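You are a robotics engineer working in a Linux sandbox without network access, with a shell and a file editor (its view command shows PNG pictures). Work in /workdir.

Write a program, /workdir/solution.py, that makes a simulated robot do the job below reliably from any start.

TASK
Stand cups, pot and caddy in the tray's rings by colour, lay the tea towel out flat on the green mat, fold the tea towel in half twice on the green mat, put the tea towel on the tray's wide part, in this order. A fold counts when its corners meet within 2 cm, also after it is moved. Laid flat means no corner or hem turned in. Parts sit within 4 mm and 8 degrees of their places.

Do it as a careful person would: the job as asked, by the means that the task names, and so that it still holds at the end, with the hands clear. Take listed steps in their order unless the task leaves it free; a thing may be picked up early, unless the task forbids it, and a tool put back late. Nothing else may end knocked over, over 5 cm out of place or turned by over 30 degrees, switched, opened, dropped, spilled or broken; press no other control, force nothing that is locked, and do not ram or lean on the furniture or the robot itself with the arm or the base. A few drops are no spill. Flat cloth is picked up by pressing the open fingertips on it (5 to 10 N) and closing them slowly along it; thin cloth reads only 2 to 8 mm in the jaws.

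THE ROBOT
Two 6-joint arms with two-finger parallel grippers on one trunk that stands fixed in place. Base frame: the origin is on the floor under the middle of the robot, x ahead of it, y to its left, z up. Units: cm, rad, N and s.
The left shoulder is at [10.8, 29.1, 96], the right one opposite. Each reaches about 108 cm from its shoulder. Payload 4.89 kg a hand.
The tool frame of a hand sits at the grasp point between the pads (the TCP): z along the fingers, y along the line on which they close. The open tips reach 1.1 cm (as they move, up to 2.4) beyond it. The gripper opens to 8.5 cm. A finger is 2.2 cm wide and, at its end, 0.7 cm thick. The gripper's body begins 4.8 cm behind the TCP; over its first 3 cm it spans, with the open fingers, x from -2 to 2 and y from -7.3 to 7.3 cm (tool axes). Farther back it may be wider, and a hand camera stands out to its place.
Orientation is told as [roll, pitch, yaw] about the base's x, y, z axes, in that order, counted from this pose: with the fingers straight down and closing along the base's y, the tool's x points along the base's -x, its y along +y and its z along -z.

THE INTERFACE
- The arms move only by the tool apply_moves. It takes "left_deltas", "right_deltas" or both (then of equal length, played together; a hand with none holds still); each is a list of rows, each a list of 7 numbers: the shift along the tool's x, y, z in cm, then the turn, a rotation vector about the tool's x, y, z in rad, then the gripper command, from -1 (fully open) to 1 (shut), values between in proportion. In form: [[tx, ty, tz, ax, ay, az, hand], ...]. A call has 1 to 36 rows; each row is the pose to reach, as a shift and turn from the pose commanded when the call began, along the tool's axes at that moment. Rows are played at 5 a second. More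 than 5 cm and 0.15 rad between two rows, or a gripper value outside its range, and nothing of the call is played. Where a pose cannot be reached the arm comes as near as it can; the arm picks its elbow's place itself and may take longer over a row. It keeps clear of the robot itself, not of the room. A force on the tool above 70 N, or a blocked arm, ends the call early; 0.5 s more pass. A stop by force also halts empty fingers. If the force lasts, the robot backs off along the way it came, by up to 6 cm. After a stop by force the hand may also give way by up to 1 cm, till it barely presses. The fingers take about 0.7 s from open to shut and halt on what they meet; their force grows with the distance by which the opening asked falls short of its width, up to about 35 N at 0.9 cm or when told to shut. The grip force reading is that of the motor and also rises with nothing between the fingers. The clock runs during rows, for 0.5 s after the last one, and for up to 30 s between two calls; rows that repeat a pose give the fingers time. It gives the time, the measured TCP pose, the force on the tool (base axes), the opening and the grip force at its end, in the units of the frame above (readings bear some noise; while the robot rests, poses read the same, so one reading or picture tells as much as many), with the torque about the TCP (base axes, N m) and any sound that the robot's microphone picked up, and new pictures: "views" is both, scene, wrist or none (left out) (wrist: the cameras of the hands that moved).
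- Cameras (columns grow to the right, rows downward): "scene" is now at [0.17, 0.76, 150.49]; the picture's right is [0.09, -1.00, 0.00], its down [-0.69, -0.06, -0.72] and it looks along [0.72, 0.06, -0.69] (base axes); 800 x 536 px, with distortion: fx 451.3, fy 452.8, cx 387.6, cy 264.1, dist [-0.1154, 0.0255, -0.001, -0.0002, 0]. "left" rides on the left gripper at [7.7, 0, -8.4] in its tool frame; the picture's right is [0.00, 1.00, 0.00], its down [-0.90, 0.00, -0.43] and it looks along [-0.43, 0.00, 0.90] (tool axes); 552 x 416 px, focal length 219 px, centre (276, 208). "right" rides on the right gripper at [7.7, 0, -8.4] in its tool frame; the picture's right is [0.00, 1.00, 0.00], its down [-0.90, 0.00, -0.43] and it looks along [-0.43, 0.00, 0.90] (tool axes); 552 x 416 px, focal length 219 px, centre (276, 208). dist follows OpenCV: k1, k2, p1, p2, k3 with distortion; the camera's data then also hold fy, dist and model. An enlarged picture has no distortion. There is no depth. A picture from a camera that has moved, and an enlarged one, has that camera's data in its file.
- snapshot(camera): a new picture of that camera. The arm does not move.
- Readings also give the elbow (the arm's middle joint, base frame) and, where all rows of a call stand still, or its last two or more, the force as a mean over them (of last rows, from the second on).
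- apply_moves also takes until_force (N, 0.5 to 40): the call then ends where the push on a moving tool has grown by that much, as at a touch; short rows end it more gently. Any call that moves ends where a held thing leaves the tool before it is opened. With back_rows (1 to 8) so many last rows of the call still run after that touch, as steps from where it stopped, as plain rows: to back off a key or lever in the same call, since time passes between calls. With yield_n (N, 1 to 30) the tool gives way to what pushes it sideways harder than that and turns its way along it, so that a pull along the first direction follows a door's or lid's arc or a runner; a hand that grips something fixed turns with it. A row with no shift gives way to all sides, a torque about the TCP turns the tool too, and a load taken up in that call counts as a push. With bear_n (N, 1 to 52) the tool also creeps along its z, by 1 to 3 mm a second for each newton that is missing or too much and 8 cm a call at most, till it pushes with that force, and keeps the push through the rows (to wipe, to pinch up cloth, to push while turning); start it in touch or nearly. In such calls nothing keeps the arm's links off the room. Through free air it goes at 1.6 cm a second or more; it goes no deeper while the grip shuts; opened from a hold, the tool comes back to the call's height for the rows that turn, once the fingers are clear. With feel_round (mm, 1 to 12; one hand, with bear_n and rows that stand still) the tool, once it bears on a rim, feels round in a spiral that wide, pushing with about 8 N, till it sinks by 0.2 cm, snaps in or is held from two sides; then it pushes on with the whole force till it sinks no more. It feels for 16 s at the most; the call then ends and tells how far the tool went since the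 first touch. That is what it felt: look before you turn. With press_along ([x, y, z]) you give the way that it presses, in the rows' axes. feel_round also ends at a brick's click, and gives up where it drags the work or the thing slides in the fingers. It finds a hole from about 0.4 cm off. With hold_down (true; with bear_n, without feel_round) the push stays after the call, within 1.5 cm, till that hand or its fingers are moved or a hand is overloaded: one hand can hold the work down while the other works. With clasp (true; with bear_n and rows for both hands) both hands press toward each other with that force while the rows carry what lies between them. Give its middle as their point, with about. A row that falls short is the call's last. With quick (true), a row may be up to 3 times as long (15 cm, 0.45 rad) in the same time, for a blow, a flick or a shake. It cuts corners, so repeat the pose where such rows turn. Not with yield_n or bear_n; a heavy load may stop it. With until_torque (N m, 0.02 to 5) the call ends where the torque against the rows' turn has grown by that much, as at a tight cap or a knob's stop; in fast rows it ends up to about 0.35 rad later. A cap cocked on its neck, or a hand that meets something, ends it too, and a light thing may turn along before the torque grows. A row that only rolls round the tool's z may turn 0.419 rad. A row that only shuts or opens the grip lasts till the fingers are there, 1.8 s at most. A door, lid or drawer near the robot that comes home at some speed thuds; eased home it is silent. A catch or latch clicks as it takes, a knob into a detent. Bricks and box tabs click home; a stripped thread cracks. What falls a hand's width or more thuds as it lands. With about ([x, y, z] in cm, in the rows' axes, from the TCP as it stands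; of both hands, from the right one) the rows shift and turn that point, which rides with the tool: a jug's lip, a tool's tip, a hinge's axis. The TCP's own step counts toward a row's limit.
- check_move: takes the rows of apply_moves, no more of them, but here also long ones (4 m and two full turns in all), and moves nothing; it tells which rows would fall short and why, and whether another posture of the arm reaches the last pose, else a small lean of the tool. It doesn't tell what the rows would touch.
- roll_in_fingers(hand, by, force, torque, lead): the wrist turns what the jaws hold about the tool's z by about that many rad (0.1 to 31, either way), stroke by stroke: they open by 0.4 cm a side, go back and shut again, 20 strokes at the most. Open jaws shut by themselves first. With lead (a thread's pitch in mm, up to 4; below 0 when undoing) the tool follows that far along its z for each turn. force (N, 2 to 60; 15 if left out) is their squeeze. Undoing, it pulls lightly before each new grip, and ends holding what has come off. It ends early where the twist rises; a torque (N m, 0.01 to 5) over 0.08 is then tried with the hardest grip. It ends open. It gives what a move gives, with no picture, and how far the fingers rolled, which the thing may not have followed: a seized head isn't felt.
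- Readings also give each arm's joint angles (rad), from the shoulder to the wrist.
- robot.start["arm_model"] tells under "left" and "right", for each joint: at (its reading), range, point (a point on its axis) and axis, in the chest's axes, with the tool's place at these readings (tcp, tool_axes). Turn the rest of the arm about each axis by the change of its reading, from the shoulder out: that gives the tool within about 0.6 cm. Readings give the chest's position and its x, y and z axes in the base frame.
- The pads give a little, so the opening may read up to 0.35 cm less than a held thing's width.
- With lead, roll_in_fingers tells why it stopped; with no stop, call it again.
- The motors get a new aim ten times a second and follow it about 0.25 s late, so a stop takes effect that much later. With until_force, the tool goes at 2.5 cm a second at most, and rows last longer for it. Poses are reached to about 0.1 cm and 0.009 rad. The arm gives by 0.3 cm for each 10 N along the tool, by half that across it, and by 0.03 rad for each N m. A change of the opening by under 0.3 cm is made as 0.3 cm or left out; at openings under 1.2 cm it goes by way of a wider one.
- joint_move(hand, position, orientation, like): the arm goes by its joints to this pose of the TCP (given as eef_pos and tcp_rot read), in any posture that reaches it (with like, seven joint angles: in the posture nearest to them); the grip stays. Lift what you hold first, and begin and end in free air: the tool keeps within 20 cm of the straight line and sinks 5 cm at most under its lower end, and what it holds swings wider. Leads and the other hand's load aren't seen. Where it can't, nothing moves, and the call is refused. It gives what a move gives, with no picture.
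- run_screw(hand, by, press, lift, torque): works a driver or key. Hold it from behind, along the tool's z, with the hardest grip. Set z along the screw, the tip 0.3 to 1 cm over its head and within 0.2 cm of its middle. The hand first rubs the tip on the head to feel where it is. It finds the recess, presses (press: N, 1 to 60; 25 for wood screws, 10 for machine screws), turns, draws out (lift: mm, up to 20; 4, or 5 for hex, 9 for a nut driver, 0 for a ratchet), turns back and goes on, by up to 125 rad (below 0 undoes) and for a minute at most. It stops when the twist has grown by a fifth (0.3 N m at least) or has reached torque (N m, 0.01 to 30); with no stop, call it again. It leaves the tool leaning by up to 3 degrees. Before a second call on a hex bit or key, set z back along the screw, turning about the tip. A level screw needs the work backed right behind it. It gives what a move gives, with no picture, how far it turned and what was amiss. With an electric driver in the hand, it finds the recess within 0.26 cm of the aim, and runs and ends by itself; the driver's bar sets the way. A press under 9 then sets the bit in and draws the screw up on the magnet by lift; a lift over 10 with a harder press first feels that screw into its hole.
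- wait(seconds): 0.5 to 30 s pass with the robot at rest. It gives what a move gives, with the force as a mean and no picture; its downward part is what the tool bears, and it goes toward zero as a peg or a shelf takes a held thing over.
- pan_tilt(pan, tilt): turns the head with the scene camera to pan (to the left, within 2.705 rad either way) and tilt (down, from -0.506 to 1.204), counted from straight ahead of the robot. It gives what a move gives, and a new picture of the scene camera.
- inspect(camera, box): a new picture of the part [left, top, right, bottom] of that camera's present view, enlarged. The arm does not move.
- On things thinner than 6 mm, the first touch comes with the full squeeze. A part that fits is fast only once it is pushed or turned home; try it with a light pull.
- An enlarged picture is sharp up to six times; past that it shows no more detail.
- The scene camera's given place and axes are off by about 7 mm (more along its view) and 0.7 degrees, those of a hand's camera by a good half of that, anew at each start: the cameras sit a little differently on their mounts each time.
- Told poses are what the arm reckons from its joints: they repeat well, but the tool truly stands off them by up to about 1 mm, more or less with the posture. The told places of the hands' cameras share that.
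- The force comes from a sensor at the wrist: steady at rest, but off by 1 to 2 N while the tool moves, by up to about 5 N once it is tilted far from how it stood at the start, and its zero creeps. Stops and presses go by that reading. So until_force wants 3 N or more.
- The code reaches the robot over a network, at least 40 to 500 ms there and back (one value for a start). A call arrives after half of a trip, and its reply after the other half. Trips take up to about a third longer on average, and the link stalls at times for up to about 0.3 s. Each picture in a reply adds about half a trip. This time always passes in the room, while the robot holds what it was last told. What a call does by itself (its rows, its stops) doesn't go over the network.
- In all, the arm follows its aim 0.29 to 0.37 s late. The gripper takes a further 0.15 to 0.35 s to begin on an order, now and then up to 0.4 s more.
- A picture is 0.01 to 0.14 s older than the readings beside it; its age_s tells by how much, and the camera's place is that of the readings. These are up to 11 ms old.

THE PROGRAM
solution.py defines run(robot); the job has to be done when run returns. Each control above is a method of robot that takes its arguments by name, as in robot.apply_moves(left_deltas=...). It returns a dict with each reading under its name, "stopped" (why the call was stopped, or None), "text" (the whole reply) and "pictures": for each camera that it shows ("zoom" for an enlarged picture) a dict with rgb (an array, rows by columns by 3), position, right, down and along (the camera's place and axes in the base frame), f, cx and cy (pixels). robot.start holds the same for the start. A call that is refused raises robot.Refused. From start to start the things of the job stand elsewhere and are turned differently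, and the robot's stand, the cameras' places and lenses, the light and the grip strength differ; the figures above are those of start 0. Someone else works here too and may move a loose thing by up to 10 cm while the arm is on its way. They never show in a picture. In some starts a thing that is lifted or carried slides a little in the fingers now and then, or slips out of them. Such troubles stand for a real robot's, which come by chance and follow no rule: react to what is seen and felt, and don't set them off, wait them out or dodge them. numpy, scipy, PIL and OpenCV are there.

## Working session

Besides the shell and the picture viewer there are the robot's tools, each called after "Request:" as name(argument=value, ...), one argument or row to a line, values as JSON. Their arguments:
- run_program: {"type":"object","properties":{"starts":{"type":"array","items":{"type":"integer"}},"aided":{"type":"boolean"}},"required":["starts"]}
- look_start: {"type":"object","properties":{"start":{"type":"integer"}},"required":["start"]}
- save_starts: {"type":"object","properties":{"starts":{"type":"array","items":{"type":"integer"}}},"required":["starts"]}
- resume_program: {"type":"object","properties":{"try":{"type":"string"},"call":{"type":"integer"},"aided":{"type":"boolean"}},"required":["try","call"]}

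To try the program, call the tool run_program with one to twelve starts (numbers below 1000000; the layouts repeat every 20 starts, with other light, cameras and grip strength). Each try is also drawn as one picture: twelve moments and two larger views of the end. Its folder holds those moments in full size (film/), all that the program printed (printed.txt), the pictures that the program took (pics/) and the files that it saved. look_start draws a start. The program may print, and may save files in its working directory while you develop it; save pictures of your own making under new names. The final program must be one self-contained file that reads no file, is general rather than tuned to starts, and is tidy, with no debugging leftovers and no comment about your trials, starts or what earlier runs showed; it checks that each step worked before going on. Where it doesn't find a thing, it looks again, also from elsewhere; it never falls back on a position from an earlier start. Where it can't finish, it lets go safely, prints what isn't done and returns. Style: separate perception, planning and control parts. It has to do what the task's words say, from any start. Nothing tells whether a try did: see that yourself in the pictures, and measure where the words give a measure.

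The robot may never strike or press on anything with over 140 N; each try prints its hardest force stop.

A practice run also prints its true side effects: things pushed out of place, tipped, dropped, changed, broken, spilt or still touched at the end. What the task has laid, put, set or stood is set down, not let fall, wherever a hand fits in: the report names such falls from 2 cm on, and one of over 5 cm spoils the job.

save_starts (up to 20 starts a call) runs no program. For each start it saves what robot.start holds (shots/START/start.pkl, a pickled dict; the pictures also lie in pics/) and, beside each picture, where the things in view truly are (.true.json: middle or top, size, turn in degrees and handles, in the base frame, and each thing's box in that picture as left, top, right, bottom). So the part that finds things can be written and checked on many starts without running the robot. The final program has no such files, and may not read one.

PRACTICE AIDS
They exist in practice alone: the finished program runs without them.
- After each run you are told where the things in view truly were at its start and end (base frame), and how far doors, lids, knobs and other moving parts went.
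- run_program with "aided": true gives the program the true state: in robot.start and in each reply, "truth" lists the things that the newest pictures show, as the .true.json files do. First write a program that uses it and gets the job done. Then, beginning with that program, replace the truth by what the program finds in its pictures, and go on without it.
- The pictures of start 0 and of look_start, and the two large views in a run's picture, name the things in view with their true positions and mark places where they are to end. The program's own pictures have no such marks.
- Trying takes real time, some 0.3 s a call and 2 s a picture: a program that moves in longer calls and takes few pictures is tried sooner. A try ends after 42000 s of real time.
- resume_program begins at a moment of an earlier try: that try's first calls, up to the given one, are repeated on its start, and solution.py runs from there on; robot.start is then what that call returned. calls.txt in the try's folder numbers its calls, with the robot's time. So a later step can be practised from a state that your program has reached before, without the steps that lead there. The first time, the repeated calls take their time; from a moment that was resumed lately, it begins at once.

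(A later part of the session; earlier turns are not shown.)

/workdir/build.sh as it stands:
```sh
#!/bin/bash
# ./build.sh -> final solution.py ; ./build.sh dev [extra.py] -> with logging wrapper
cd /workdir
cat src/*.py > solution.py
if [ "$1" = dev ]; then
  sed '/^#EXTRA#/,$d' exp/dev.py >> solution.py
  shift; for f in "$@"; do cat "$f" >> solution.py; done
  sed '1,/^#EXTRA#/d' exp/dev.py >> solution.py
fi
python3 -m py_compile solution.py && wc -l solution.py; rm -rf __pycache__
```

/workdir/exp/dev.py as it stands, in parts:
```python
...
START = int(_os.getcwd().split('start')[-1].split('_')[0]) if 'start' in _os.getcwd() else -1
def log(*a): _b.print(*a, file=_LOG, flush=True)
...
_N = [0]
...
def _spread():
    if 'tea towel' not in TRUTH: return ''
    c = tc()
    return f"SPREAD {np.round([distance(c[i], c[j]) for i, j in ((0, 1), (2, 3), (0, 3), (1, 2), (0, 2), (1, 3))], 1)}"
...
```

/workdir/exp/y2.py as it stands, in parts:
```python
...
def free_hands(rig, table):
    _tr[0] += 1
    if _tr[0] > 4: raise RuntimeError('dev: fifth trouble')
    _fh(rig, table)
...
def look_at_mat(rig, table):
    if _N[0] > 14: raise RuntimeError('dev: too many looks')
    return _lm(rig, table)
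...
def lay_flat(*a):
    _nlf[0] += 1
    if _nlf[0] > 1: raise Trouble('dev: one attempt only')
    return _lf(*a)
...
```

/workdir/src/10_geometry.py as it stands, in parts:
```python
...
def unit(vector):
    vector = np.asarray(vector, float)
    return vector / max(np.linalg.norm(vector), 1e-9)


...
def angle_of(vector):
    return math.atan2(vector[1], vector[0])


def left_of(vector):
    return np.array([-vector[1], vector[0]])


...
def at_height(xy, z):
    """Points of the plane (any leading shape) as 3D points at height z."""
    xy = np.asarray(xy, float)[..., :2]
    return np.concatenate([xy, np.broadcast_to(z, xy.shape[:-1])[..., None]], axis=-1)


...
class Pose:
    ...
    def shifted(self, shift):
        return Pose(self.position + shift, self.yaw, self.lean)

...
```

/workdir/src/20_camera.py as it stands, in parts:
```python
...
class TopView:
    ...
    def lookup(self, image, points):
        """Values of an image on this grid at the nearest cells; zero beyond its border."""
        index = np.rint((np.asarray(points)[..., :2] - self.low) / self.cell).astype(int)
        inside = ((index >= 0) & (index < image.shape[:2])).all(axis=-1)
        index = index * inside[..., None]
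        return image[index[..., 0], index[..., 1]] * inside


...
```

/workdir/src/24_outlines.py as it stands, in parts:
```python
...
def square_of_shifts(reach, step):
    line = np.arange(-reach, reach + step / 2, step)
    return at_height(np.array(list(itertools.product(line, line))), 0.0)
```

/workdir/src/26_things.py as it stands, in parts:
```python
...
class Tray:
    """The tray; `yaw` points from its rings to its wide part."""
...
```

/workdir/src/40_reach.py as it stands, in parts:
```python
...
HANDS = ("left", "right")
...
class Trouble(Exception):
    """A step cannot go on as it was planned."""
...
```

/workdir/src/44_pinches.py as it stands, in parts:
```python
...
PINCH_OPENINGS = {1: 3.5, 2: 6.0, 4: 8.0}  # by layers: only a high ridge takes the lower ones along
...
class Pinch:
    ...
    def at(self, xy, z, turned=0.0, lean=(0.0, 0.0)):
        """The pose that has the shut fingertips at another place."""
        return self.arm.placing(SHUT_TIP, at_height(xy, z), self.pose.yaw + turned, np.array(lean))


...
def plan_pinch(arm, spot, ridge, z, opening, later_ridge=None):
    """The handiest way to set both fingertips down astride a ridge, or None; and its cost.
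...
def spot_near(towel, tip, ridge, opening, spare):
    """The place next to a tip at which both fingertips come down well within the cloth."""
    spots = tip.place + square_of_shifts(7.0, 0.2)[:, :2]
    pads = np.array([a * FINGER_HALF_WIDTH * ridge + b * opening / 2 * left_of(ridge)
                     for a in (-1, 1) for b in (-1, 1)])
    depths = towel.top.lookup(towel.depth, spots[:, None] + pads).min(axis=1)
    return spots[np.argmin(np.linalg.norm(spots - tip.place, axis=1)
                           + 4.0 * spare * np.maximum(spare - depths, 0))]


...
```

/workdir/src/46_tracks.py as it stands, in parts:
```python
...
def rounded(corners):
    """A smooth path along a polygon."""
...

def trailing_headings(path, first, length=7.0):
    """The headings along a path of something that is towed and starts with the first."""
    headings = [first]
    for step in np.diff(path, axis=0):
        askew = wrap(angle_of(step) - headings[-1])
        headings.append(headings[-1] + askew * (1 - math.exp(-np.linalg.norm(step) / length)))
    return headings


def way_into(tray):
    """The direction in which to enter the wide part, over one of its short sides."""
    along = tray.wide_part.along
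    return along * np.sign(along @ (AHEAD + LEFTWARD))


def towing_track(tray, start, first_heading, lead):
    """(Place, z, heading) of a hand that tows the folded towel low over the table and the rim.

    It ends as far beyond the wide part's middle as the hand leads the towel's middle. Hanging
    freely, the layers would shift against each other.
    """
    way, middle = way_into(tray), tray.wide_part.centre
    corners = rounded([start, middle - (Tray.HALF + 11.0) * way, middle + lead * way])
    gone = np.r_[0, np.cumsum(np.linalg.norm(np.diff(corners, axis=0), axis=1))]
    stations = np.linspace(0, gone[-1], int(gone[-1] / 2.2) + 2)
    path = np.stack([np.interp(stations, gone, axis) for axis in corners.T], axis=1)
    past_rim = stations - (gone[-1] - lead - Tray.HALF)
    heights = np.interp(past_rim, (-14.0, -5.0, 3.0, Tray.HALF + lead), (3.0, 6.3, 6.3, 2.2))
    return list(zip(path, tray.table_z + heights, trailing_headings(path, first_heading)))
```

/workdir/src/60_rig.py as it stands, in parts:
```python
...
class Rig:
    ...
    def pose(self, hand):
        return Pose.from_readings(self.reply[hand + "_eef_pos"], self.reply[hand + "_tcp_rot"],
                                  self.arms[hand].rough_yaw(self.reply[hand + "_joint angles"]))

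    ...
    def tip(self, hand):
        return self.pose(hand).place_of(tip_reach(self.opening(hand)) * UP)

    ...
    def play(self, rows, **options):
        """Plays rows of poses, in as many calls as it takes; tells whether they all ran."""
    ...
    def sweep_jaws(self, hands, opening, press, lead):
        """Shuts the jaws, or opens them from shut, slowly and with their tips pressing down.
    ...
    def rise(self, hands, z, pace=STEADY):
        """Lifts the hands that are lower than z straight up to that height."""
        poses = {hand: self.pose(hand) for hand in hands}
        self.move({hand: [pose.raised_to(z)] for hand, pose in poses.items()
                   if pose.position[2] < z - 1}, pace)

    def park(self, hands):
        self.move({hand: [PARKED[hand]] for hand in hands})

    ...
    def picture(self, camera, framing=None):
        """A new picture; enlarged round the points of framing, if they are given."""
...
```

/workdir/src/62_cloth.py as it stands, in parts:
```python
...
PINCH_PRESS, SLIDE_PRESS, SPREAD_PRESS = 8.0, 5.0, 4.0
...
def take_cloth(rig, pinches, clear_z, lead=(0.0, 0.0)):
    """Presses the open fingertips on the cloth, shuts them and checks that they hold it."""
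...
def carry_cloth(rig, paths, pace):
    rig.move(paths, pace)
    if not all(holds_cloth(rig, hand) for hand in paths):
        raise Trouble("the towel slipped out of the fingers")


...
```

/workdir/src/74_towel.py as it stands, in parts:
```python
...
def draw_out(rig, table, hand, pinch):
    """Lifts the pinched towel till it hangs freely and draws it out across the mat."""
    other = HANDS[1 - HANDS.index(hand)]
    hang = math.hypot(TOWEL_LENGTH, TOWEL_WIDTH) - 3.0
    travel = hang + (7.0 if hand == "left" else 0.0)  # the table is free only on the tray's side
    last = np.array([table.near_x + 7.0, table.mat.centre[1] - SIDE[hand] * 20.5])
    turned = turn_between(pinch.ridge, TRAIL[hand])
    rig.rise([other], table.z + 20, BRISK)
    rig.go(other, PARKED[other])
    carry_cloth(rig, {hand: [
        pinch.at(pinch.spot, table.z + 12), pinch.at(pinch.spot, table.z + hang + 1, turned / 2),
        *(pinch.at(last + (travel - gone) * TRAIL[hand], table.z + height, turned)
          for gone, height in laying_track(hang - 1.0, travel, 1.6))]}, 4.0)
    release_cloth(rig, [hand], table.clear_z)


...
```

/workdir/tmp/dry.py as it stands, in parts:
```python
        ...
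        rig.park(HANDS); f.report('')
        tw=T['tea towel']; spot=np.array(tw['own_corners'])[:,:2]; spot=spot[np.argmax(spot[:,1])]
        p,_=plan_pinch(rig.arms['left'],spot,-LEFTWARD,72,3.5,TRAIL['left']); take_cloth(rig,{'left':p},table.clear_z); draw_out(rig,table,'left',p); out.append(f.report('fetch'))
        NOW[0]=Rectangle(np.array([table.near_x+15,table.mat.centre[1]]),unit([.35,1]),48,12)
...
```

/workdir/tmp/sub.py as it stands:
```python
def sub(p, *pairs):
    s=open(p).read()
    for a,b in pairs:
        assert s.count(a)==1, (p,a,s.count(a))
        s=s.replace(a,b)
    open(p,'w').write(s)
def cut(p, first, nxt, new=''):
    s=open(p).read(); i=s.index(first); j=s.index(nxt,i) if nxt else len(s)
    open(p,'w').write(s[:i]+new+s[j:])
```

View /workdir/tmp/m.png

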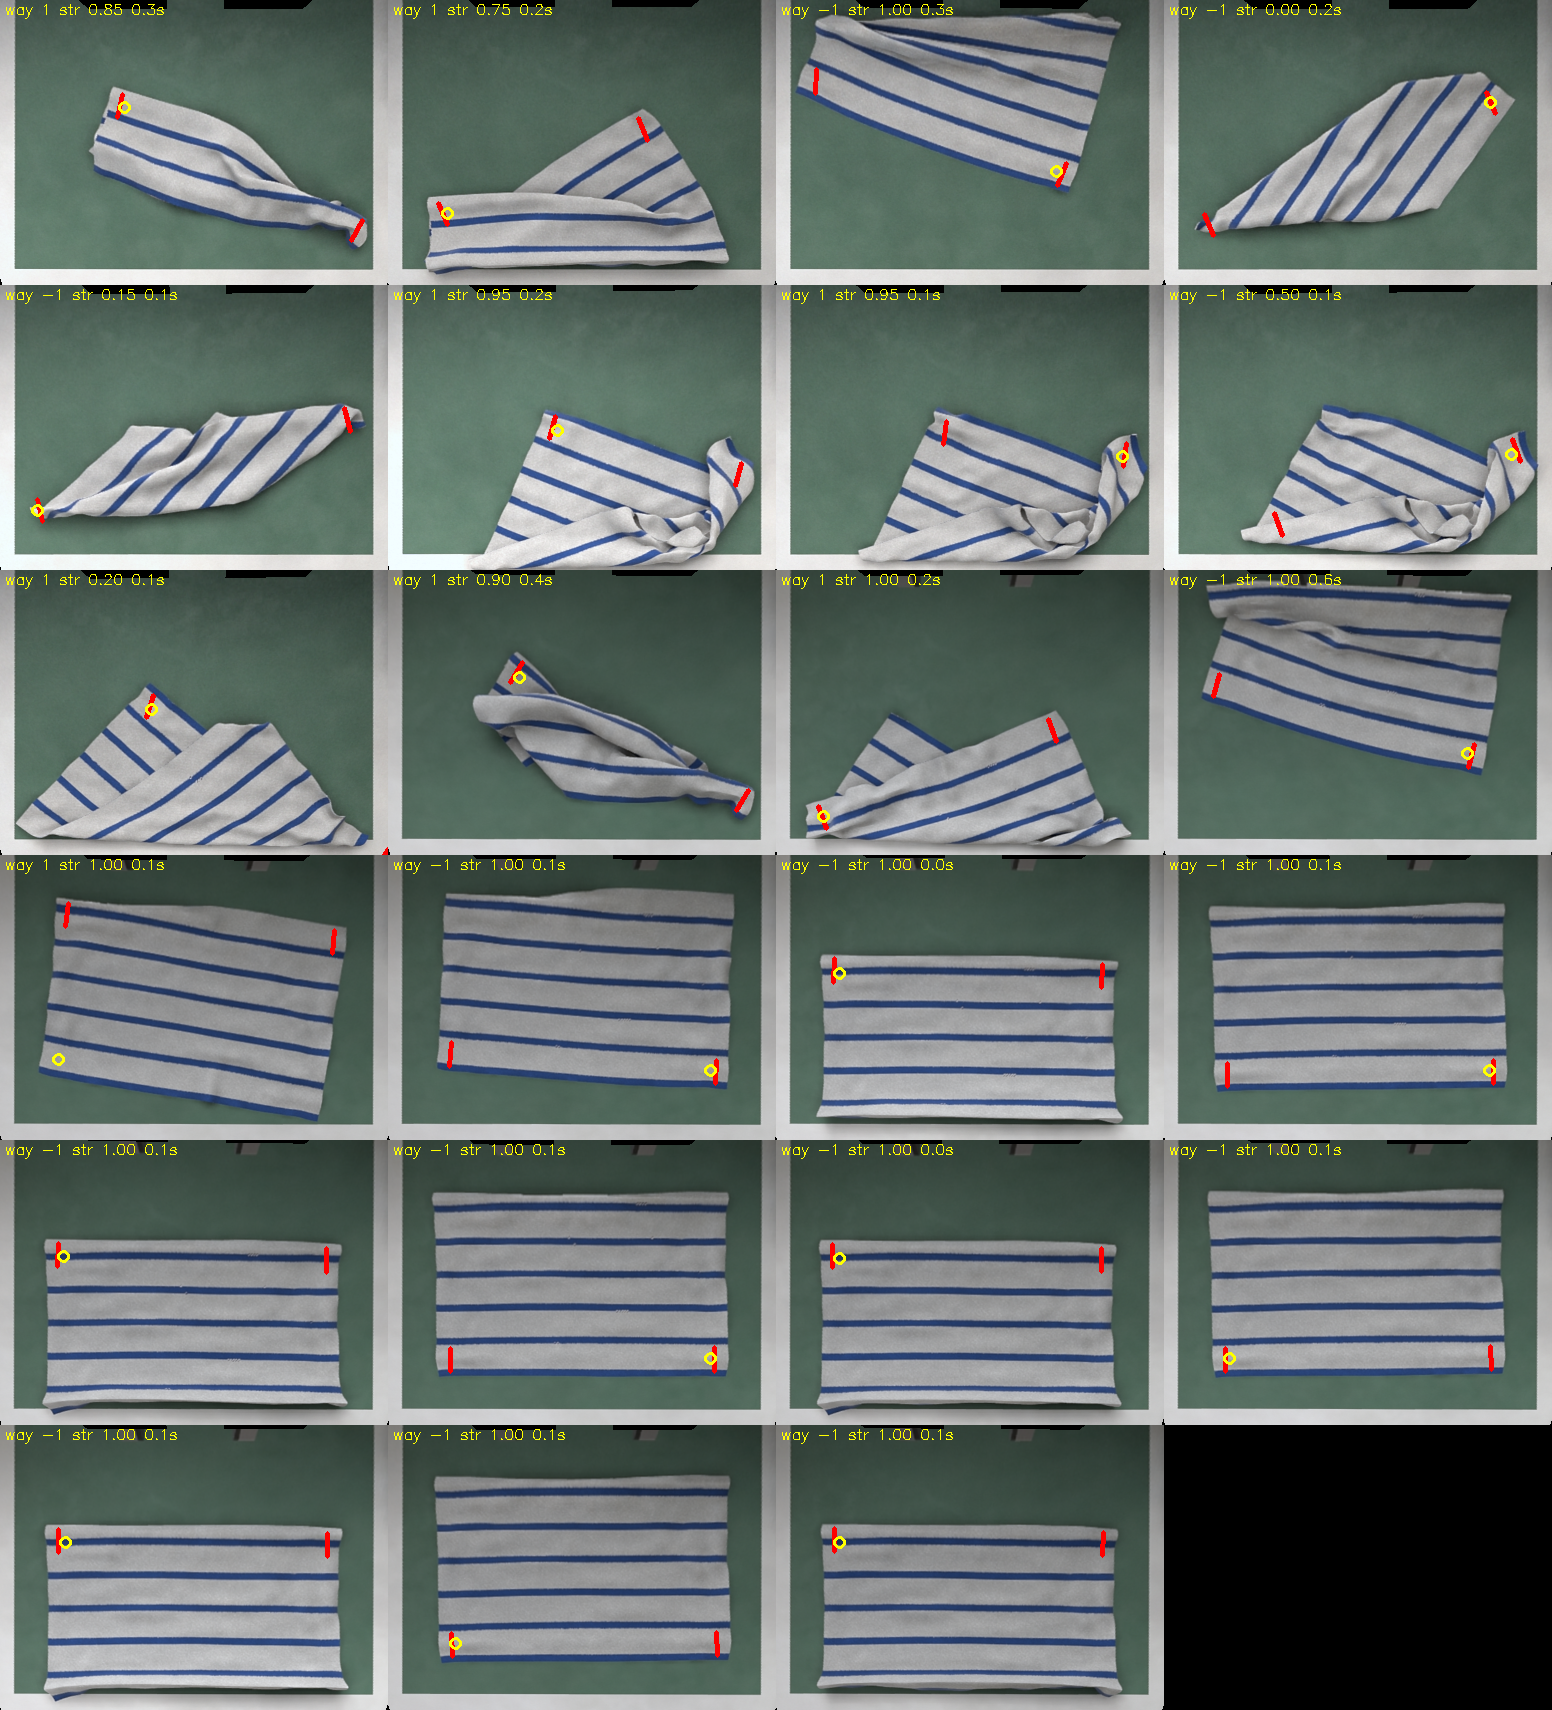

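```bash
cd /workdir; python3 - <<'E'
exec(open('tmp/sub.py').read())
sub('src/44_pinches.py',
('''    spots = tip.place + square_of_shifts(7.0, 0.2)[:, :2]
''','''    spots = tip.place + square_of_shifts(7.0, 0.2)[:, :2]
    spots = np.vstack([spots[towel.top.lookup(towel.depth, spots) > 0], tip.place])
'''))
sub('src/46_tracks.py',
("def trailing_headings(path, first, length=7.0):","def trailing_headings(path, first, length=4.0):"),
('''    corners = rounded([start, middle - (Tray.HALF + 11.0) * way, middle + lead * way])
''','''    run_up = middle - (Tray.HALF + 11.0) * way
    swing = 2.0 * unit(run_up - start) @ left_of(way) * left_of(way)  # the tail cuts the corner
    corners = rounded([start, run_up + swing, middle + lead * way])
'''),
("(3.0, 6.3, 6.3, 2.2))","(3.0, 6.3, 6.3, 1.7))"))
E
cat > exp/y3.py <<'E'
# full chain, one attempt, with corner logging at each stage of the folds; variants by start
CAP[0] = 5000; ORDER = [20 + i for i in (1, 2, 3, 4, 5, 6, 8, 9, 10, 12, 15, 17)]
V = ORDER.index(START) if START in ORDER else 0
PINCH_OPENINGS_F1 = (3.5, 4.3)[V % 2]; TOWV = V % 3
log('VARIANT', V, 'f1 opening', PINCH_OPENINGS_F1, 'tow', TOWV)
_fh = free_hands; _tr = [0]
def free_hands(rig, table):
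    _tr[0] += 1
    if _tr[0] > 4: raise RuntimeError('dev: fifth trouble')
    _fh(rig, table)
_lm = look_at_mat
def look_at_mat(rig, table):
    if _N[0] > 12: raise RuntimeError('dev: too many looks')
    return _lm(rig, table)
_lf = lay_flat; _nlf = [0]; SNAP = [None]; _T = [None]
def lay_flat(rig, table, ts):
    _nlf[0] += 1; _T[0] = table
    if _nlf[0] > 1: raise Trouble('dev: one attempt only')
    r = _lf(rig, table, ts); SNAP[0] = True; return r
def snap(rig, tag):
    if not SNAP[0]: return
    c = np.array(TRUTH['tea towel']['own_corners']); tips = [rig.tip(h) for h in HANDS if rig.asked[h] == 0.0] or [rig.tip('left')]
    pts = np.array([t + d for t in tips for d in ((10, 12, 3), (-10, -12, 3))] + [at_height(t + d, 72.0) for t in tips for d in ((12, 14, 0), (-12, -14, 0))])
    rig.picture('scene', pts); log('SNAP', tag, np.array(TRUTH['tea towel']['own_corners']).tolist(), _spread(), [rig.opening(h) for h in HANDS])
def _snapped(name):
    f = globals()[name]
    def g(rig, *a, **k):
        r = f(rig, *a, **k); snap(rig, name); return r
    globals()[name] = g
for _n in ('take_cloth', 'carry_cloth'): _snapped(_n)
_pc = plan_crease
def plan_crease(arms, middle, way, length, z, layers):
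    PINCH_OPENINGS[1] = PINCH_OPENINGS_F1; r = _pc(arms, middle, way, length, z, layers); PINCH_OPENINGS[1] = 3.5; return r
_fo = folded_outline
def folded_outline(towel, length, width, leeway): return _fo(towel, length, width, 5.0)
def tow_onto_tray(rig, table, tea_set, packet):
    log('STAGE tow_onto_tray after call', rig.robot.n)
    def tow(part):
        spare = opening / 2 * way_into(tea_set.tray) * one_open
        carry_cloth(rig, {"left": [
            pinch.at(place + spare, z, bearing - angle_of(way)).shifted(-at_height(spare, 0.0))
            for place, z, bearing in towing_track(tea_set.tray, start, angle_of(way), lead)[part]]}, 2.5)
    one_shut, one_open = ((0, 0), (1, 1), (1, 0))[TOWV]
    way, opening = packet.along * np.sign(packet.along[1]), PINCH_OPENINGS[4]
    spot = packet.centre + (packet.length / 2 - 1.7 - opening / 2) * way
    start = spot - one_shut * opening / 2 * way
    lead = packet.length / 2 - 1.7 - opening / 2 - one_open * opening / 2
    pinch, _ = plan_pinch(rig.arms["left"], spot, -left_of(way), table.z + 0.3, opening)
    rig.park(["right"])
    take_cloth(rig, {"left": pinch}, table.clear_z, one_shut * way)
    tow(slice(None, -10)); tow(slice(-10, -5)); tow(slice(-5, None))
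    rig.play({"left": [rig.pose("left")] * 5}, bear_n=SPREAD_PRESS)
    rig.sweep_jaws(["left"], opening, SPREAD_PRESS, one_open * way_into(tea_set.tray))
    rig.rise(["left"], table.clear_z)
E
./build.sh dev exp/y3.py; python3 tmp/dry.py 0 3 17 2>&1 | cut -c1-400
```

```text
2265 solution.py
0 | [ 89.  -15.2] | fetch: t25 lean0.44 gap14 low0.3 | spread[-1. -0.]: t31 lean0.60 gap14 low0.3 | spread[1. 0.]: t29 lean0.45 gap26 low0.3 | slide: t14 lean0.27 gap26 low0.4 | f1: t24 lean0.40 gap8 low0.3 | f2: t25 lean0.60 gap6 low-0.2 | tow: t31 lean0.12 gap35 low-0.5 | end: t8 lean0.12 gap83 low11.6
3 | [ 79.  -15.2] | fetch: t25 lean0.16 gap8 low0.3 | spread[-1. -0.]: t31 lean0.28 gap8 low0.3 | spread[1. 0.]: t29 lean0.00 gap26 low0.3 | slide: t14 lean0.00 gap26 low0.4 | f1: t25 lean0.20 gap9 low0.3 | f2: t25 lean0.60 gap6 low-0.2 | tow: t31 lean0.00 gap30 low-0.5 | end: t8 lean0.00 gap88 low12.1
17 | [ 84.  -25.2] | fetch: t26 lean0.72 gap7 low0.1 | spread[-1. -0.]: t33 lean0.70 gap7 low0.3 | spread[1. 0.]: t29 lean0.35 gap27 low0.3 | slide: t14 lean0.27 gap27 low0.4 | f1: t24 lean0.32 gap9 low0.3 | f2: t25 lean0.60 gap6 low-0.2 | tow: t30 lean0.24 gap25 low-0.5 | end: t9 lean0.24 gap71 low11.0
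```

Request:
run_program(
  starts=[21,22,23,24,25,26,28,29,30,32,35,37],
  aided=true,
)

```text
start 21: the program crashed; ended at 548 s after 207 calls; force stops 0; side effects: none; picture: runs/022_start21/film.png
truly, at the start (base frame, cm): tea tray middle [89.1, 35.4, 73.0], turned -1.0 degrees; small tea cup middle [64.2, 16.4, 74.6], turned -98.0 degrees; small tea cup middle [93.2, 15.1, 74.6], turned 136.0 degrees; sugar pot middle [53.0, 20.7, 74.8], turned 40.0 degrees; tea caddy middle [80.2, 15.9, 74.8], turned 12.0 degrees; tea towel middle [62.6, 38.7, 73.8], its own corners [[67.2, 50.2, 72.1], [59.4, 44.7, 72.1], [65.4, 24.5, 72.1], [63.4, 33.5, 75.0]], 22% lying open; green mat top [79.0, -15.2, 72.0], turned -90.0 degrees; tray's wide part top [92.9, 35.3, 72.6], turned -1.0 degrees
truly, at the end (base frame, cm): tea tray middle [89.1, 35.4, 73.0], turned -1.0 degrees; small tea cup middle [78.9, 25.3, 75.2], turned -98.0 degrees; small tea cup middle [78.9, 32.2, 75.2], turned 136.0 degrees; sugar pot middle [79.0, 38.8, 75.4], turned 40.0 degrees; tea caddy middle [79.1, 45.8, 75.4], turned 12.0 degrees; tea towel middle [72.3, -14.7, 72.1], its own corners [[58.9, -37.1, 72.1], [85.5, -32.9, 72.1], [85.9, 7.9, 72.1], [56.7, 5.3, 72.2]], 98% lying open; green mat top [79.0, -15.2, 72.0], turned -90.0 degrees; tray's wide part top [92.9, 35.3, 72.6], turned -1.0 degrees; shirt basket middle [86.7, -61.7, 74.7], turned -90.0 degrees; yellow t-shirt middle [87.2, -62.8, 75.8], its own corners (two of the hem, then the upper outer ends) [[85.0, -65.8, 72.5], [86.0, -60.0, 72.5], [84.0, -53.4, 72.5], [91.6, -67.8, 72.5]], the middle of its top edge [87.7, -59.3, 78.4], 17% lying open; folded yellow t-shirt middle [63.8, -61.4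, 75.1], turned 1.0 degrees; folded yellow t-shirt middle [63.5, -61.6, 73.0], turned -1.0 degrees
truly, parts that move: window handle turns from 0 (shut) to 90 (open) degrees: 0 at the start, 0 to 0 on the way, 0 at the end
Traceback (most recent call last):
  File "solution.py", line 2262, in run
    try: _run(_Spy(robot))
         ~~~~^^^^^^^^^^^^^
  File "solution.py", line 2090, in run
    fold_onto_tray(rig, table, tea_set)
    ~~~~~~~~~~~~~~^^^^^^^^^^^^^^^^^^^^^
  File "solution.py", line 2192, in g
    return f(*a, **k)
  File "solution.py", line 2053, in fold_onto_tray
    flat = lay_flat(rig, table, tea_set)
  File "solution.py", line 2224, in lay_flat
    r = _lf(rig, table, ts); SNAP[0] = True; return r
  File "solution.py", line 1937, in lay_flat
    towel = look_at_mat(rig, table)
  File "solution.py", line 2218, in look_at_mat
    if _N[0] > 12: raise RuntimeError('dev: too many looks')
                   ^^^^^^^^^^^^^^^^^^^^^^^^^^^^^^^^^^^^^^^^^
RuntimeError: dev: too many looks

start 22: the program ran to its end; ended at 404 s after 159 calls; force stops 0; side effects: none; picture: runs/022_start22/film.png
truly, at the start (base frame, cm): tea tray middle [94.6, 36.7, 73.0], turned -1.0 degrees; small tea cup middle [65.4, 13.2, 74.6], turned 105.0 degrees; small tea cup middle [90.3, 16.1, 74.6], turned -85.0 degrees; sugar pot middle [59.0, 22.5, 74.8], turned 96.0 degrees; tea caddy middle [74.7, 17.9, 74.8], turned -87.0 degrees; tea towel middle [71.5, 35.4, 74.0], its own corners [[70.4, 47.9, 72.1], [65.5, 40.0, 72.1], [78.4, 23.5, 72.1], [79.6, 26.5, 72.1]], 21% lying open; green mat top [84.0, -15.2, 72.0], turned -90.0 degrees; tray's wide part top [98.3, 36.6, 72.6], turned -1.0 degrees; microfibre cloth middle [65.1, 82.9, 74.3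], its own corners [[47.4, 98.7, 74.3], [49.5, 66.4, 74.3], [81.8, 67.8, 74.4], [79.7, 100.0, 74.3]], 100% lying open
truly, at the end (base frame, cm): tea tray middle [94.6, 36.7, 73.0], turned -1.0 degrees; small tea cup middle [84.2, 26.6, 75.2], turned 104.0 degrees; small tea cup middle [84.3, 33.5, 75.2], turned -84.0 degrees; sugar pot middle [84.6, 40.3, 75.4], turned 99.0 degrees; tea caddy middle [74.7, 17.9, 74.8], turned -87.0 degrees; tea towel middle [71.5, 35.4, 74.0], its own corners [[70.4, 47.9, 72.1], [65.5, 40.0, 72.1], [78.4, 23.5, 72.1], [79.6, 26.5, 72.1]], 21% lying open; green mat top [84.0, -15.2, 72.0], turned -90.0 degrees; tray's wide part top [98.3, 36.6, 72.6], turned -1.0 degrees; folded yellow t-shirt middle [68.8, -61.4, 75.1], turned 1.0 degrees; folded yellow t-shirt middle [68.5, -61.6, 73.0], turned -1.0 degrees; microfibre cloth middle [65.1, 82.9, 74.3], its own corners [[47.4, 98.7, 74.3], [49.5, 66.4, 74.3], [81.8, 67.8, 74.4], [79.7, 100.0, 74.3]], 100% lying open
Looking again: the caddy is no longer where it was.
Looking again: the caddy is no longer where it was.
Looking again: the caddy is no longer where it was.
Looking again: the caddy is no longer where it was.
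Looking again: the caddy is no longer where it was.
Looking again: the caddy is no longer where it was.
Looking again: the caddy is no longer where it was.
Looking again: the caddy is no longer where it was.
Looking again: the caddy is no longer where it was.
Looking again: the caddy is no longer where it was.
Stopped: not all of the cups, pot and caddy could be stood in their rings. Not done: stand cups, pot and caddy in their rings; spread the towel, fold it twice and put it on the tray; make sure that cups, pot and caddy still stand in their rings.

start 23: the program ran to its end; ended at 534 s after 195 calls; force stops 0; side effects: none; picture: runs/022_start23/film.png
truly, at the start (base frame, cm): tea tray middle [90.5, 37.1, 73.0], turned 92.0 degrees; small tea cup middle [60.5, 14.2, 74.6], turned -172.0 degrees; small tea cup middle [93.8, 12.9, 74.6], turned 128.0 degrees; sugar pot middle [55.6, 24.3, 74.8], turned 93.0 degrees; tea caddy middle [71.9, 14.7, 74.8], turned -165.0 degrees; tea towel middle [59.7, 38.3, 74.0], its own corners [[57.7, 50.1, 72.1], [54.4, 41.3, 72.1], [66.4, 24.8, 72.3], [54.9, 34.2, 73.0]], 19% lying open; green mat top [79.0, -15.2, 72.0], turned -90.0 degrees; tray's wide part top [90.3, 40.8, 72.6], turned 92.0 degrees
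truly, at the end (base frame, cm): tea tray middle [90.5, 36.2, 73.0], turned 91.0 degrees; small tea cup middle [100.9, 26.4, 75.2], turned -173.0 degrees; small tea cup middle [94.3, 26.2, 75.2], turned 127.0 degrees; sugar pot middle [87.3, 26.2, 75.4], turned 92.0 degrees; tea caddy middle [80.4, 25.9, 75.4], turned -164.0 degrees; tea towel middle [92.1, 40.6, 73.7], its own corners [[84.5, 33.6, 72.8], [81.1, 37.8, 72.7], [82.6, 33.9, 73.0], [82.8, 34.0, 72.8]], 19% lying open; green mat top [79.0, -15.2, 72.0], turned -90.0 degrees; tray's wide part top [90.5, 40.0, 72.6], turned 91.0 degrees; folded yellow t-shirt middle [63.8, -61.4, 75.1], turned 1.0 degrees; folded yellow t-shirt middle [63.5, -61.6, 73.0], turned -1.0 degrees; microfibre cloth middle [60.1, 82.9, 74.3], its own corners [[42.4, 98.7, 74.3], [44.5, 66.4, 74.3], [76.8, 67.8, 74.4], [74.7, 100.0, 74.3]], 100% lying open
truly, parts that move: window handle turns from 0 (shut) to 90 (open) degrees: 0 at the start, 0 to 0 on the way, 0 at the end
Done.

start 24: the program ran to its end; ended at 363 s after 147 calls; force stops 0; side effects: none; picture: runs/022_start24/film.png
truly, at the start (base frame, cm): tea tray middle [97.4, 35.9, 73.0], turned 99.0 degrees; small tea cup middle [72.5, 15.6, 74.6], turned -98.0 degrees; small tea cup middle [93.8, 13.4, 74.6], turned -34.0 degrees; sugar pot middle [64.0, 17.7, 74.8], turned -11.0 degrees; tea caddy middle [82.2, 13.4, 74.8], turned -108.0 degrees; tea towel middle [71.1, 36.2, 73.9], its own corners [[69.7, 48.0, 72.1], [64.6, 40.0, 72.1], [78.0, 22.4, 72.1], [80.3, 28.3, 72.1]], 22% lying open; green mat top [89.0, -15.2, 72.0], turned -90.0 degrees; tray's wide part top [96.8, 39.6, 72.6], turned 99.0 degrees
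truly, at the end (base frame, cm): tea tray middle [97.5, 36.0, 73.0], turned 100.0 degrees; small tea cup middle [102.5, 26.6, 75.2], turned -98.0 degrees; small tea cup middle [109.3, 27.9, 75.2], turned -15.0 degrees; sugar pot middle [64.0, 17.7, 74.8], turned -11.0 degrees; tea caddy middle [82.2, 13.4, 74.8], turned -108.0 degrees; tea towel middle [71.1, 36.2, 73.9], its own corners [[69.7, 48.0, 72.1], [64.6, 40.0, 72.1], [78.0, 22.4, 72.1], [80.3, 28.3, 72.1]], 22% lying open; green mat top [89.0, -15.2, 72.0], turned -90.0 degrees; tray's wide part top [96.9, 39.7, 72.6], turned 100.0 degrees; folded yellow t-shirt middle [73.8, -61.4, 75.1], turned 1.0 degrees; folded yellow t-shirt middle [73.5, -61.6, 73.0], turned -1.0 degrees; microfibre cloth middle [70.1, 82.9, 74.3], its own corners [[52.4, 98.7, 74.3], [54.5, 66.4, 74.3], [86.8, 67.8, 74.4], [84.7, 100.0, 74.3]], 100% lying open
Looking again: the pot is no longer where it was.
Looking again: the pot is no longer where it was.
Looking again: the pot is no longer where it was.
Looking again: the pot is no longer where it was.
Looking again: the pot is no longer where it was.
Looking again: the pot is no longer where it was.
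Looking again: the pot is no longer where it was.
Looking again: the pot is no longer where it was.
Looking again: the pot is no longer where it was.
Looking again: the pot is no longer where it was.
Stopped: not all of the cups, pot and caddy could be stood in their rings. Not done: stand cups, pot and caddy in their rings; spread the towel, fold it twice and put it on the tray; make sure that cups, pot and caddy still stand in their rings.

start 25: the program ran to its end; ended at 372 s after 154 calls; force stops 0; side effects: none; picture: runs/022_start25/film.png
truly, at the start (base frame, cm): tea tray middle [93.1, 31.4, 73.0], turned 7.0 degrees; small tea cup middle [68.8, 10.7, 74.6], turned -85.0 degrees; small tea cup middle [93.3, 9.1, 74.6], turned 125.0 degrees; sugar pot middle [60.5, 11.1, 74.8], turned -106.0 degrees; tea caddy middle [81.0, 10.6, 74.8], turned -25.0 degrees; tea towel middle [65.9, 31.1, 74.0], its own corners [[63.3, 43.2, 72.3], [59.9, 34.6, 72.1], [74.6, 19.4, 72.1], [74.7, 24.1, 72.1]], 20% lying open; green mat top [84.0, -20.2, 72.0], turned -90.0 degrees; tray's wide part top [96.8, 31.8, 72.6], turned 7.0 degrees; microfibre cloth middle [65.1, 77.9, 74.3], its own corners [[47.4, 93.7, 74.3], [49.5, 61.4, 74.3], [81.8, 62.8, 74.4], [79.7, 95.0, 74.3]], 100% lying open
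truly, at the end (base frame, cm): tea tray middle [93.1, 31.4, 73.0], turned 7.0 degrees; small tea cup middle [84.3, 20.0, 75.2], turned -84.0 degrees; small tea cup middle [83.4, 26.9, 75.2], turned 125.0 degrees; sugar pot middle [82.7, 33.5, 75.4], turned -105.0 degrees; tea caddy middle [81.9, 40.3, 75.4], turned -25.0 degrees; tea towel middle [75.3, -12.9, 72.3], its own corners [[60.9, -23.6, 72.1], [88.7, -23.4, 72.3], [89.7, -23.1, 72.1], [61.9, -22.7, 72.1]], 49% lying open; green mat top [84.0, -20.2, 72.0], turned -90.0 degrees; tray's wide part top [96.8, 31.8, 72.6], turned 7.0 degrees; microfibre cloth middle [65.1, 77.9, 74.3], its own corners [[47.4, 93.7, 74.3], [49.5, 61.4, 74.3], [81.8, 62.8, 74.4], [79.7, 95.0, 74.3]], 100% lying open; folded yellow t-shirt middle [68.8, -66.4, 75.1], turned 1.0 degrees; folded yellow t-shirt middle [68.5, -66.6, 73.0], turned -1.0 degrees
truly, parts that move: window handle turns from 0 (shut) to 90 (open) degrees: 0 at the start, 0 to 0 on the way, 0 at the end
Beginning anew with the towel: the towel slipped out of the fingers.
Stopped: dev: one attempt only. Not done: spread the towel, fold it twice and put it on the tray; make sure that cups, pot and caddy still stand in their rings.

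start 26: the program crashed; ended at 632 s after 226 calls; force stops 0; side effects: none; picture: runs/022_start26/film.png
truly, at the start (base frame, cm): tea tray middle [92.4, 31.1, 73.0], turned 1.0 degrees; small tea cup middle [70.0, 8.7, 74.6], turned -1.0 degrees; small tea cup middle [93.9, 9.4, 74.6], turned 107.0 degrees; sugar pot middle [60.5, 14.8, 74.8], turned -98.0 degrees; tea caddy middle [82.8, 8.3, 74.8], turned 103.0 degrees; tea towel middle [63.6, 31.8, 74.1], its own corners [[62.6, 43.2, 72.1], [58.3, 35.9, 72.1], [71.6, 18.7, 72.1], [59.8, 24.8, 74.5]], 20% lying open; green mat top [84.0, -20.2, 72.0], turned -90.0 degrees; tray's wide part top [96.1, 31.2, 72.6], turned 1.0 degrees
truly, at the end (base frame, cm): tea tray middle [92.4, 31.1, 73.0], turned 1.0 degrees; small tea cup middle [82.4, 20.7, 75.2], turned -1.0 degrees; small tea cup middle [82.3, 27.6, 75.2], turned 107.0 degrees; sugar pot middle [82.1, 34.4, 75.4], turned -94.0 degrees; tea caddy middle [82.1, 41.2, 75.4], turned 106.0 degrees; tea towel middle [81.7, -20.2, 72.4], its own corners [[70.2, -42.1, 72.1], [95.9, -40.7, 72.1], [94.2, 1.2, 72.4], [71.7, 1.4, 72.1]], 83% lying open; green mat top [84.0, -20.2, 72.0], turned -90.0 degrees; tray's wide part top [96.1, 31.2, 72.6], turned 1.0 degrees; shirt basket middle [91.7, -66.7, 74.7], turned -90.0 degrees; yellow t-shirt middle [92.2, -67.8, 75.8], its own corners (two of the hem, then the upper outer ends) [[90.0, -70.8, 72.5], [91.0, -65.0, 72.5], [89.0, -58.4, 72.5], [96.6, -72.8, 72.5]], the middle of its top edge [92.7, -64.3, 78.4], 17% lying open; folded yellow t-shirt middle [68.8, -66.4, 75.1], turned 1.0 degrees; folded yellow t-shirt middle [68.5, -66.6, 73.0], turned -1.0 degrees
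truly, parts that move: window handle turns from 0 (shut) to 90 (open) degrees: 0 at the start, 0 to 0 on the way, 0 at the end
Looking again: stopped in row 6 (left hand): the held thing left the tool; the commanded pose is now the measured one.
Traceback (most recent call last):
  File "solution.py", line 2262, in run
    try: _run(_Spy(robot))
         ~~~~^^^^^^^^^^^^^
  File "solution.py", line 2090, in run
    fold_onto_tray(rig, table, tea_set)
    ~~~~~~~~~~~~~~^^^^^^^^^^^^^^^^^^^^^
  File "solution.py", line 2192, in g
    return f(*a, **k)
  File "solution.py", line 2053, in fold_onto_tray
    flat = lay_flat(rig, table, tea_set)
  File "solution.py", line 2224, in lay_flat
    r = _lf(rig, table, ts); SNAP[0] = True; return r
  File "solution.py", line 1937, in lay_flat
    towel = look_at_mat(rig, table)
  File "solution.py", line 2218, in look_at_mat
    if _N[0] > 12: raise RuntimeError('dev: too many looks')
                   ^^^^^^^^^^^^^^^^^^^^^^^^^^^^^^^^^^^^^^^^^
RuntimeError: dev: too many looks

start 28: the program ran to its end; ended at 514 s after 210 calls; force stops 0; side effects: none; picture: runs/022_start28/film.png
truly, at the start (base frame, cm): tea tray middle [95.0, 36.5, 73.0], turned -2.0 degrees; small tea cup middle [70.3, 14.6, 74.6], turned -85.0 degrees; small tea cup middle [91.6, 15.4, 74.6], turned -61.0 degrees; sugar pot middle [62.1, 15.7, 74.8], turned -108.0 degrees; tea caddy middle [78.6, 16.0, 74.8], turned -102.0 degrees; tea towel middle [66.1, 34.8, 73.9], its own corners [[65.0, 47.8, 72.1], [60.9, 38.8, 72.1], [73.4, 20.2, 72.1], [62.1, 32.3, 73.1]], 21% lying open; green mat top [84.0, -15.2, 72.0], turned -90.0 degrees; tray's wide part top [98.8, 36.4, 72.6], turned -2.0 degrees
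truly, at the end (base frame, cm): tea tray middle [95.0, 36.5, 73.0], turned -2.0 degrees; small tea cup middle [84.8, 33.4, 75.2], turned -67.0 degrees; small tea cup middle [84.5, 26.6, 75.2], turned -61.0 degrees; sugar pot middle [85.1, 40.3, 75.4], turned -108.0 degrees; tea caddy middle [85.3, 47.1, 75.4], turned -102.0 degrees; tea towel middle [99.2, 37.3, 73.9], its own corners [[105.2, 26.0, 72.7], [104.3, 27.0, 72.9], [110.7, 35.9, 74.5], [100.9, 35.5, 72.7]], 24% lying open; green mat top [84.0, -15.2, 72.0], turned -90.0 degrees; tray's wide part top [98.8, 36.4, 72.6], turned -2.0 degrees; folded yellow t-shirt middle [68.8, -61.4, 75.1], turned 1.0 degrees; folded yellow t-shirt middle [68.5, -61.6, 73.0], turned -1.0 degrees; microfibre cloth middle [65.1, 82.9, 74.3], its own corners [[47.4, 98.7, 74.3], [49.5, 66.4, 74.3], [81.8, 67.8, 74.4], [79.7, 100.0, 74.3]], 100% lying open
Looking again: the caddy is no longer where it was.
Done.

start 29: the program crashed; ended at 528 s after 207 calls; force stops 0; side effects: none; picture: runs/022_start29/film.png
truly, at the start (base frame, cm): tea tray middle [94.0, 41.1, 73.0], turned 3.0 degrees; small tea cup middle [68.6, 22.0, 74.6], turned -72.0 degrees; small tea cup middle [93.5, 18.1, 74.6], turned -96.0 degrees; sugar pot middle [60.3, 10.0, 74.8], turned -10.0 degrees; tea caddy middle [83.6, 20.4, 74.8], turned -89.0 degrees; tea towel middle [69.6, 41.0, 73.9], its own corners [[70.2, 53.2, 72.3], [64.8, 45.5, 72.1], [73.7, 26.6, 72.1], [63.7, 36.0, 72.8]], 18% lying open; green mat top [84.0, -10.2, 72.0], turned -90.0 degrees; tray's wide part top [97.7, 41.3, 72.6], turned 3.0 degrees
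truly, at the end (base frame, cm): tea tray middle [94.0, 41.1, 73.0], turned 3.0 degrees; small tea cup middle [84.4, 30.2, 75.3], turned -72.0 degrees; small tea cup middle [84.1, 37.2, 75.2], turned -96.0 degrees; sugar pot middle [83.7, 44.0, 75.4], turned -10.0 degrees; tea caddy middle [83.3, 50.6, 75.4], turned -86.0 degrees; tea towel middle [77.5, -10.5, 72.2], its own corners [[68.1, -32.0, 72.2], [90.4, -30.6, 72.1], [92.1, 11.5, 72.1], [62.5, 10.8, 72.2]], 94% lying open; green mat top [84.0, -10.2, 72.0], turned -90.0 degrees; tray's wide part top [97.7, 41.3, 72.6], turned 3.0 degrees; shirt basket middle [91.7, -56.7, 74.7], turned -90.0 degrees; yellow t-shirt middle [92.2, -57.8, 75.8], its own corners (two of the hem, then the upper outer ends) [[90.0, -60.8, 72.5], [91.0, -55.0, 72.5], [89.0, -48.4, 72.5], [96.6, -62.8, 72.5]], the middle of its top edge [92.7, -54.3, 78.4], 17% lying open; folded yellow t-shirt middle [68.8, -56.4, 75.1], turned 1.0 degrees; folded yellow t-shirt middle [68.5, -56.6, 73.0], turned -1.0 degrees
truly, parts that move: window handle turns from 0 (shut) to 90 (open) degrees: 0 at the start, 0 to 0 on the way, 0 at the end
Traceback (most recent call last):
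  File "solution.py", line 2262, in run
    try: _run(_Spy(robot))
         ~~~~^^^^^^^^^^^^^
  File "solution.py", line 2090, in run
    fold_onto_tray(rig, table, tea_set)
    ~~~~~~~~~~~~~~^^^^^^^^^^^^^^^^^^^^^
  File "solution.py", line 2192, in g
    return f(*a, **k)
  File "solution.py", line 2053, in fold_onto_tray
    flat = lay_flat(rig, table, tea_set)
  File "solution.py", line 2224, in lay_flat
    r = _lf(rig, table, ts); SNAP[0] = True; return r
  File "solution.py", line 1937, in lay_flat
    towel = look_at_mat(rig, table)
  File "solution.py", line 2218, in look_at_mat
    if _N[0] > 12: raise RuntimeError('dev: too many looks')
                   ^^^^^^^^^^^^^^^^^^^^^^^^^^^^^^^^^^^^^^^^^
RuntimeError: dev: too many looks

start 30: the program ran to its end; ended at 346 s after 130 calls; force stops 0; side effects: none; picture: runs/022_start30/film.png
truly, at the start (base frame, cm): tea tray middle [90.9, 41.1, 73.0], turned -1.0 degrees; small tea cup middle [68.2, 19.9, 74.6], turned 127.0 degrees; small tea cup middle [91.5, 19.6, 74.6], turned -125.0 degrees; sugar pot middle [58.5, 18.9, 74.8], turned 42.0 degrees; tea caddy middle [81.9, 18.2, 74.8], turned -30.0 degrees; tea towel middle [63.6, 41.1, 74.0], its own corners [[62.1, 53.9, 72.1], [58.8, 45.1, 72.1], [70.5, 28.8, 72.1], [58.1, 37.0, 73.8]], 22% lying open; green mat top [84.0, -10.2, 72.0], turned -90.0 degrees; tray's wide part top [94.6, 41.0, 72.6], turned -1.0 degrees
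truly, at the end (base frame, cm): tea tray middle [91.1, 40.5, 73.0], turned -2.0 degrees; small tea cup middle [80.6, 30.7, 75.2], turned 126.0 degrees; small tea cup middle [80.9, 37.6, 75.2], turned -127.0 degrees; sugar pot middle [81.1, 44.4, 75.4], turned 37.0 degrees; tea caddy middle [81.5, 51.0, 75.4], turned -31.0 degrees; tea towel middle [76.3, -11.8, 72.2], its own corners [[62.4, -32.2, 72.1], [90.3, -32.2, 72.1], [90.9, 9.2, 72.1], [61.5, 8.3, 72.2]], 92% lying open; green mat top [84.0, -10.2, 72.0], turned -90.0 degrees; tray's wide part top [94.9, 40.4, 72.6], turned -2.0 degrees; folded yellow t-shirt middle [68.8, -56.4, 75.1], turned 1.0 degrees; folded yellow t-shirt middle [68.5, -56.6, 73.0], turned -1.0 degrees; microfibre cloth middle [65.1, 87.9, 74.3], its own corners [[47.4, 103.7, 74.3], [49.5, 71.4, 74.3], [81.7, 72.8, 74.4], [79.7, 105.1, 74.3]], 100% lying open
truly, parts that move: window handle turns from 0 (shut) to 90 (open) degrees: 0 at the start, 0 to 0 on the way, 0 at the end
Beginning anew with the towel: the fingers did not catch the towel.
Stopped: dev: one attempt only. Not done: spread the towel, fold it twice and put it on the tray; make sure that cups, pot and caddy still stand in their rings.

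start 32: the program ran to its end; ended at 545 s after 203 calls; force stops 0; side effects: none; picture: runs/022_start32/film.png
truly, at the start (base frame, cm): tea tray middle [92.1, 35.1, 73.0], turned -174.0 degrees; small tea cup middle [71.8, 16.8, 74.6], turned -85.0 degrees; small tea cup middle [93.1, 14.6, 74.6], turned 79.0 degrees; sugar pot middle [61.6, 15.9, 74.8], turned -38.0 degrees; tea caddy middle [79.7, 14.8, 74.8], turned -91.0 degrees; tea towel middle [64.2, 35.3, 74.0], its own corners [[63.6, 48.1, 72.2], [58.5, 40.0, 72.1], [68.4, 21.0, 72.1], [63.8, 31.2, 76.1]], 19% lying open; green mat top [84.0, -15.2, 72.0], turned -90.0 degrees; tray's wide part top [88.4, 34.7, 72.6], turned -174.0 degrees
truly, at the end (base frame, cm): tea tray middle [92.1, 35.1, 73.0], turned -174.0 degrees; small tea cup middle [101.7, 39.6, 75.2], turned -85.0 degrees; small tea cup middle [101.0, 46.4, 75.2], turned 74.0 degrees; sugar pot middle [102.4, 32.8, 75.4], turned -39.0 degrees; tea caddy middle [103.3, 26.0, 75.4], turned -91.0 degrees; tea towel middle [89.2, 33.3, 73.6], its own corners [[97.8, 26.6, 73.4], [96.6, 24.5, 72.7], [98.8, 26.9, 72.9], [97.7, 26.4, 73.1]], 22% lying open; green mat top [84.0, -15.2, 72.0], turned -90.0 degrees; tray's wide part top [88.4, 34.7, 72.6], turned -174.0 degrees; folded yellow t-shirt middle [68.8, -61.4, 75.1], turned 1.0 degrees; folded yellow t-shirt middle [68.5, -61.6, 73.0], turned -1.0 degrees; microfibre cloth middle [65.1, 82.9, 74.3], its own corners [[47.4, 98.7, 74.3], [49.5, 66.4, 74.3], [81.8, 67.8, 74.4], [79.7, 100.0, 74.3]], 100% lying open
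truly, parts that move: window handle turns from 0 (shut) to 90 (open) degrees: 0 at the start, 0 to 0 on the way, 0 at the end
Looking again: the fingers did not catch the towel.
Done.

start 35: the program ran to its end; ended at 36 s after 23 calls; force stops 0; side effects: none; picture: runs/022_start35/film.png
truly, at the start (base frame, cm): tea tray middle [91.6, 26.4, 73.0], turned 3.0 degrees; small tea cup middle [70.6, 5.5, 74.6], turned -68.0 degrees; small tea cup middle [89.1, 4.9, 74.6], turned -69.0 degrees; sugar pot middle [60.0, 4.1, 74.8], turned -88.0 degrees; tea caddy middle [81.2, 6.3, 74.8], turned -90.0 degrees; tea towel middle [66.7, 28.5, 74.0], its own corners [[68.6, 39.7, 72.1], [62.7, 33.1, 72.1], [71.3, 13.9, 72.1], [61.3, 25.7, 74.1]], 20% lying open; green mat top [84.0, -25.2, 72.0], turned -90.0 degrees; tray's wide part top [95.4, 26.6, 72.6], turned 3.0 degrees
truly, at the end (base frame, cm): tea tray middle [91.6, 26.4, 73.0], turned 3.0 degrees; small tea cup middle [70.6, 5.5, 74.6], turned -68.0 degrees; small tea cup middle [89.1, 4.9, 74.6], turned -69.0 degrees; sugar pot middle [60.0, 4.1, 74.8], turned -88.0 degrees; tea caddy middle [81.2, 6.3, 74.8], turned -90.0 degrees; tea towel middle [66.7, 28.5, 74.0], its own corners [[68.6, 39.7, 72.1], [62.7, 33.1, 72.1], [71.3, 13.9, 72.1], [61.3, 25.7, 74.1]], 20% lying open; green mat top [84.0, -25.2, 72.0], turned -90.0 degrees; tray's wide part top [95.4, 26.6, 72.6], turned 3.0 degrees; microfibre cloth middle [65.1, 72.9, 74.3], its own corners [[47.4, 88.7, 74.3], [49.5, 56.4, 74.3], [81.8, 57.8, 74.4], [79.7, 90.0, 74.3]], 100% lying open; folded yellow t-shirt middle [68.8, -71.4, 75.1], turned 1.0 degrees; folded yellow t-shirt middle [68.5, -71.6, 73.0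], turned -1.0 degrees
Stopped: the right camera does not show the mat's edges clearly. Not done: stand cups, pot and caddy in their rings; spread the towel, fold it twice and put it on the tray; make sure that cups, pot and caddy still stand in their rings.

start 37: the program ran to its end; ended at 457 s after 170 calls; force stops 0; side effects: none; picture: runs/022_start37/film.png
truly, at the start (base frame, cm): tea tray middle [95.8, 24.4, 73.0], turned -92.0 degrees; small tea cup middle [70.5, 5.3, 74.6], turned -90.0 degrees; small tea cup middle [90.5, 3.4, 74.6], turned -65.0 degrees; sugar pot middle [62.7, 5.6, 74.8], turned -92.0 degrees; tea caddy middle [81.2, 3.5, 74.8], turned 44.0 degrees; tea towel middle [63.9, 26.6, 74.1], its own corners [[61.7, 40.2, 72.1], [57.3, 31.6, 72.1], [70.2, 13.3, 72.2], [72.6, 16.9, 72.1]], 24% lying open; green mat top [84.0, -25.2, 72.0], turned -90.0 degrees; tray's wide part top [95.7, 20.7, 72.6], turned -92.0 degrees
truly, at the end (base frame, cm): tea tray middle [95.8, 24.4, 73.0], turned -92.0 degrees; small tea cup middle [92.6, 34.6, 75.2], turned -90.0 degrees; small tea cup middle [85.9, 34.8, 75.2], turned -65.0 degrees; sugar pot middle [99.5, 34.4, 75.4], turned -93.0 degrees; tea caddy middle [106.4, 34.2, 75.4], turned 35.0 degrees; tea towel middle [96.0, 20.9, 73.6], its own corners [[83.9, 16.2, 72.7], [85.1, 17.5, 72.9], [90.7, 11.0, 74.4], [92.1, 21.1, 72.7]], 30% lying open; green mat top [84.0, -25.2, 72.0], turned -90.0 degrees; tray's wide part top [95.7, 20.7, 72.6], turned -92.0 degrees; microfibre cloth middle [65.1, 72.9, 74.3], its own corners [[47.4, 88.7, 74.3], [49.5, 56.4, 74.3], [81.8, 57.8, 74.4], [79.7, 90.0, 74.3]], 100% lying open; folded yellow t-shirt middle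 [68.8, -71.4, 75.1], turned 1.0 degrees; folded yellow t-shirt middle [68.5, -71.6, 73.0], turned -1.0 degrees
truly, parts that move: window handle turns from 0 (shut) to 90 (open) degrees: 0 at the start, 0 to 0 on the way, 0 at the end
Done.
```

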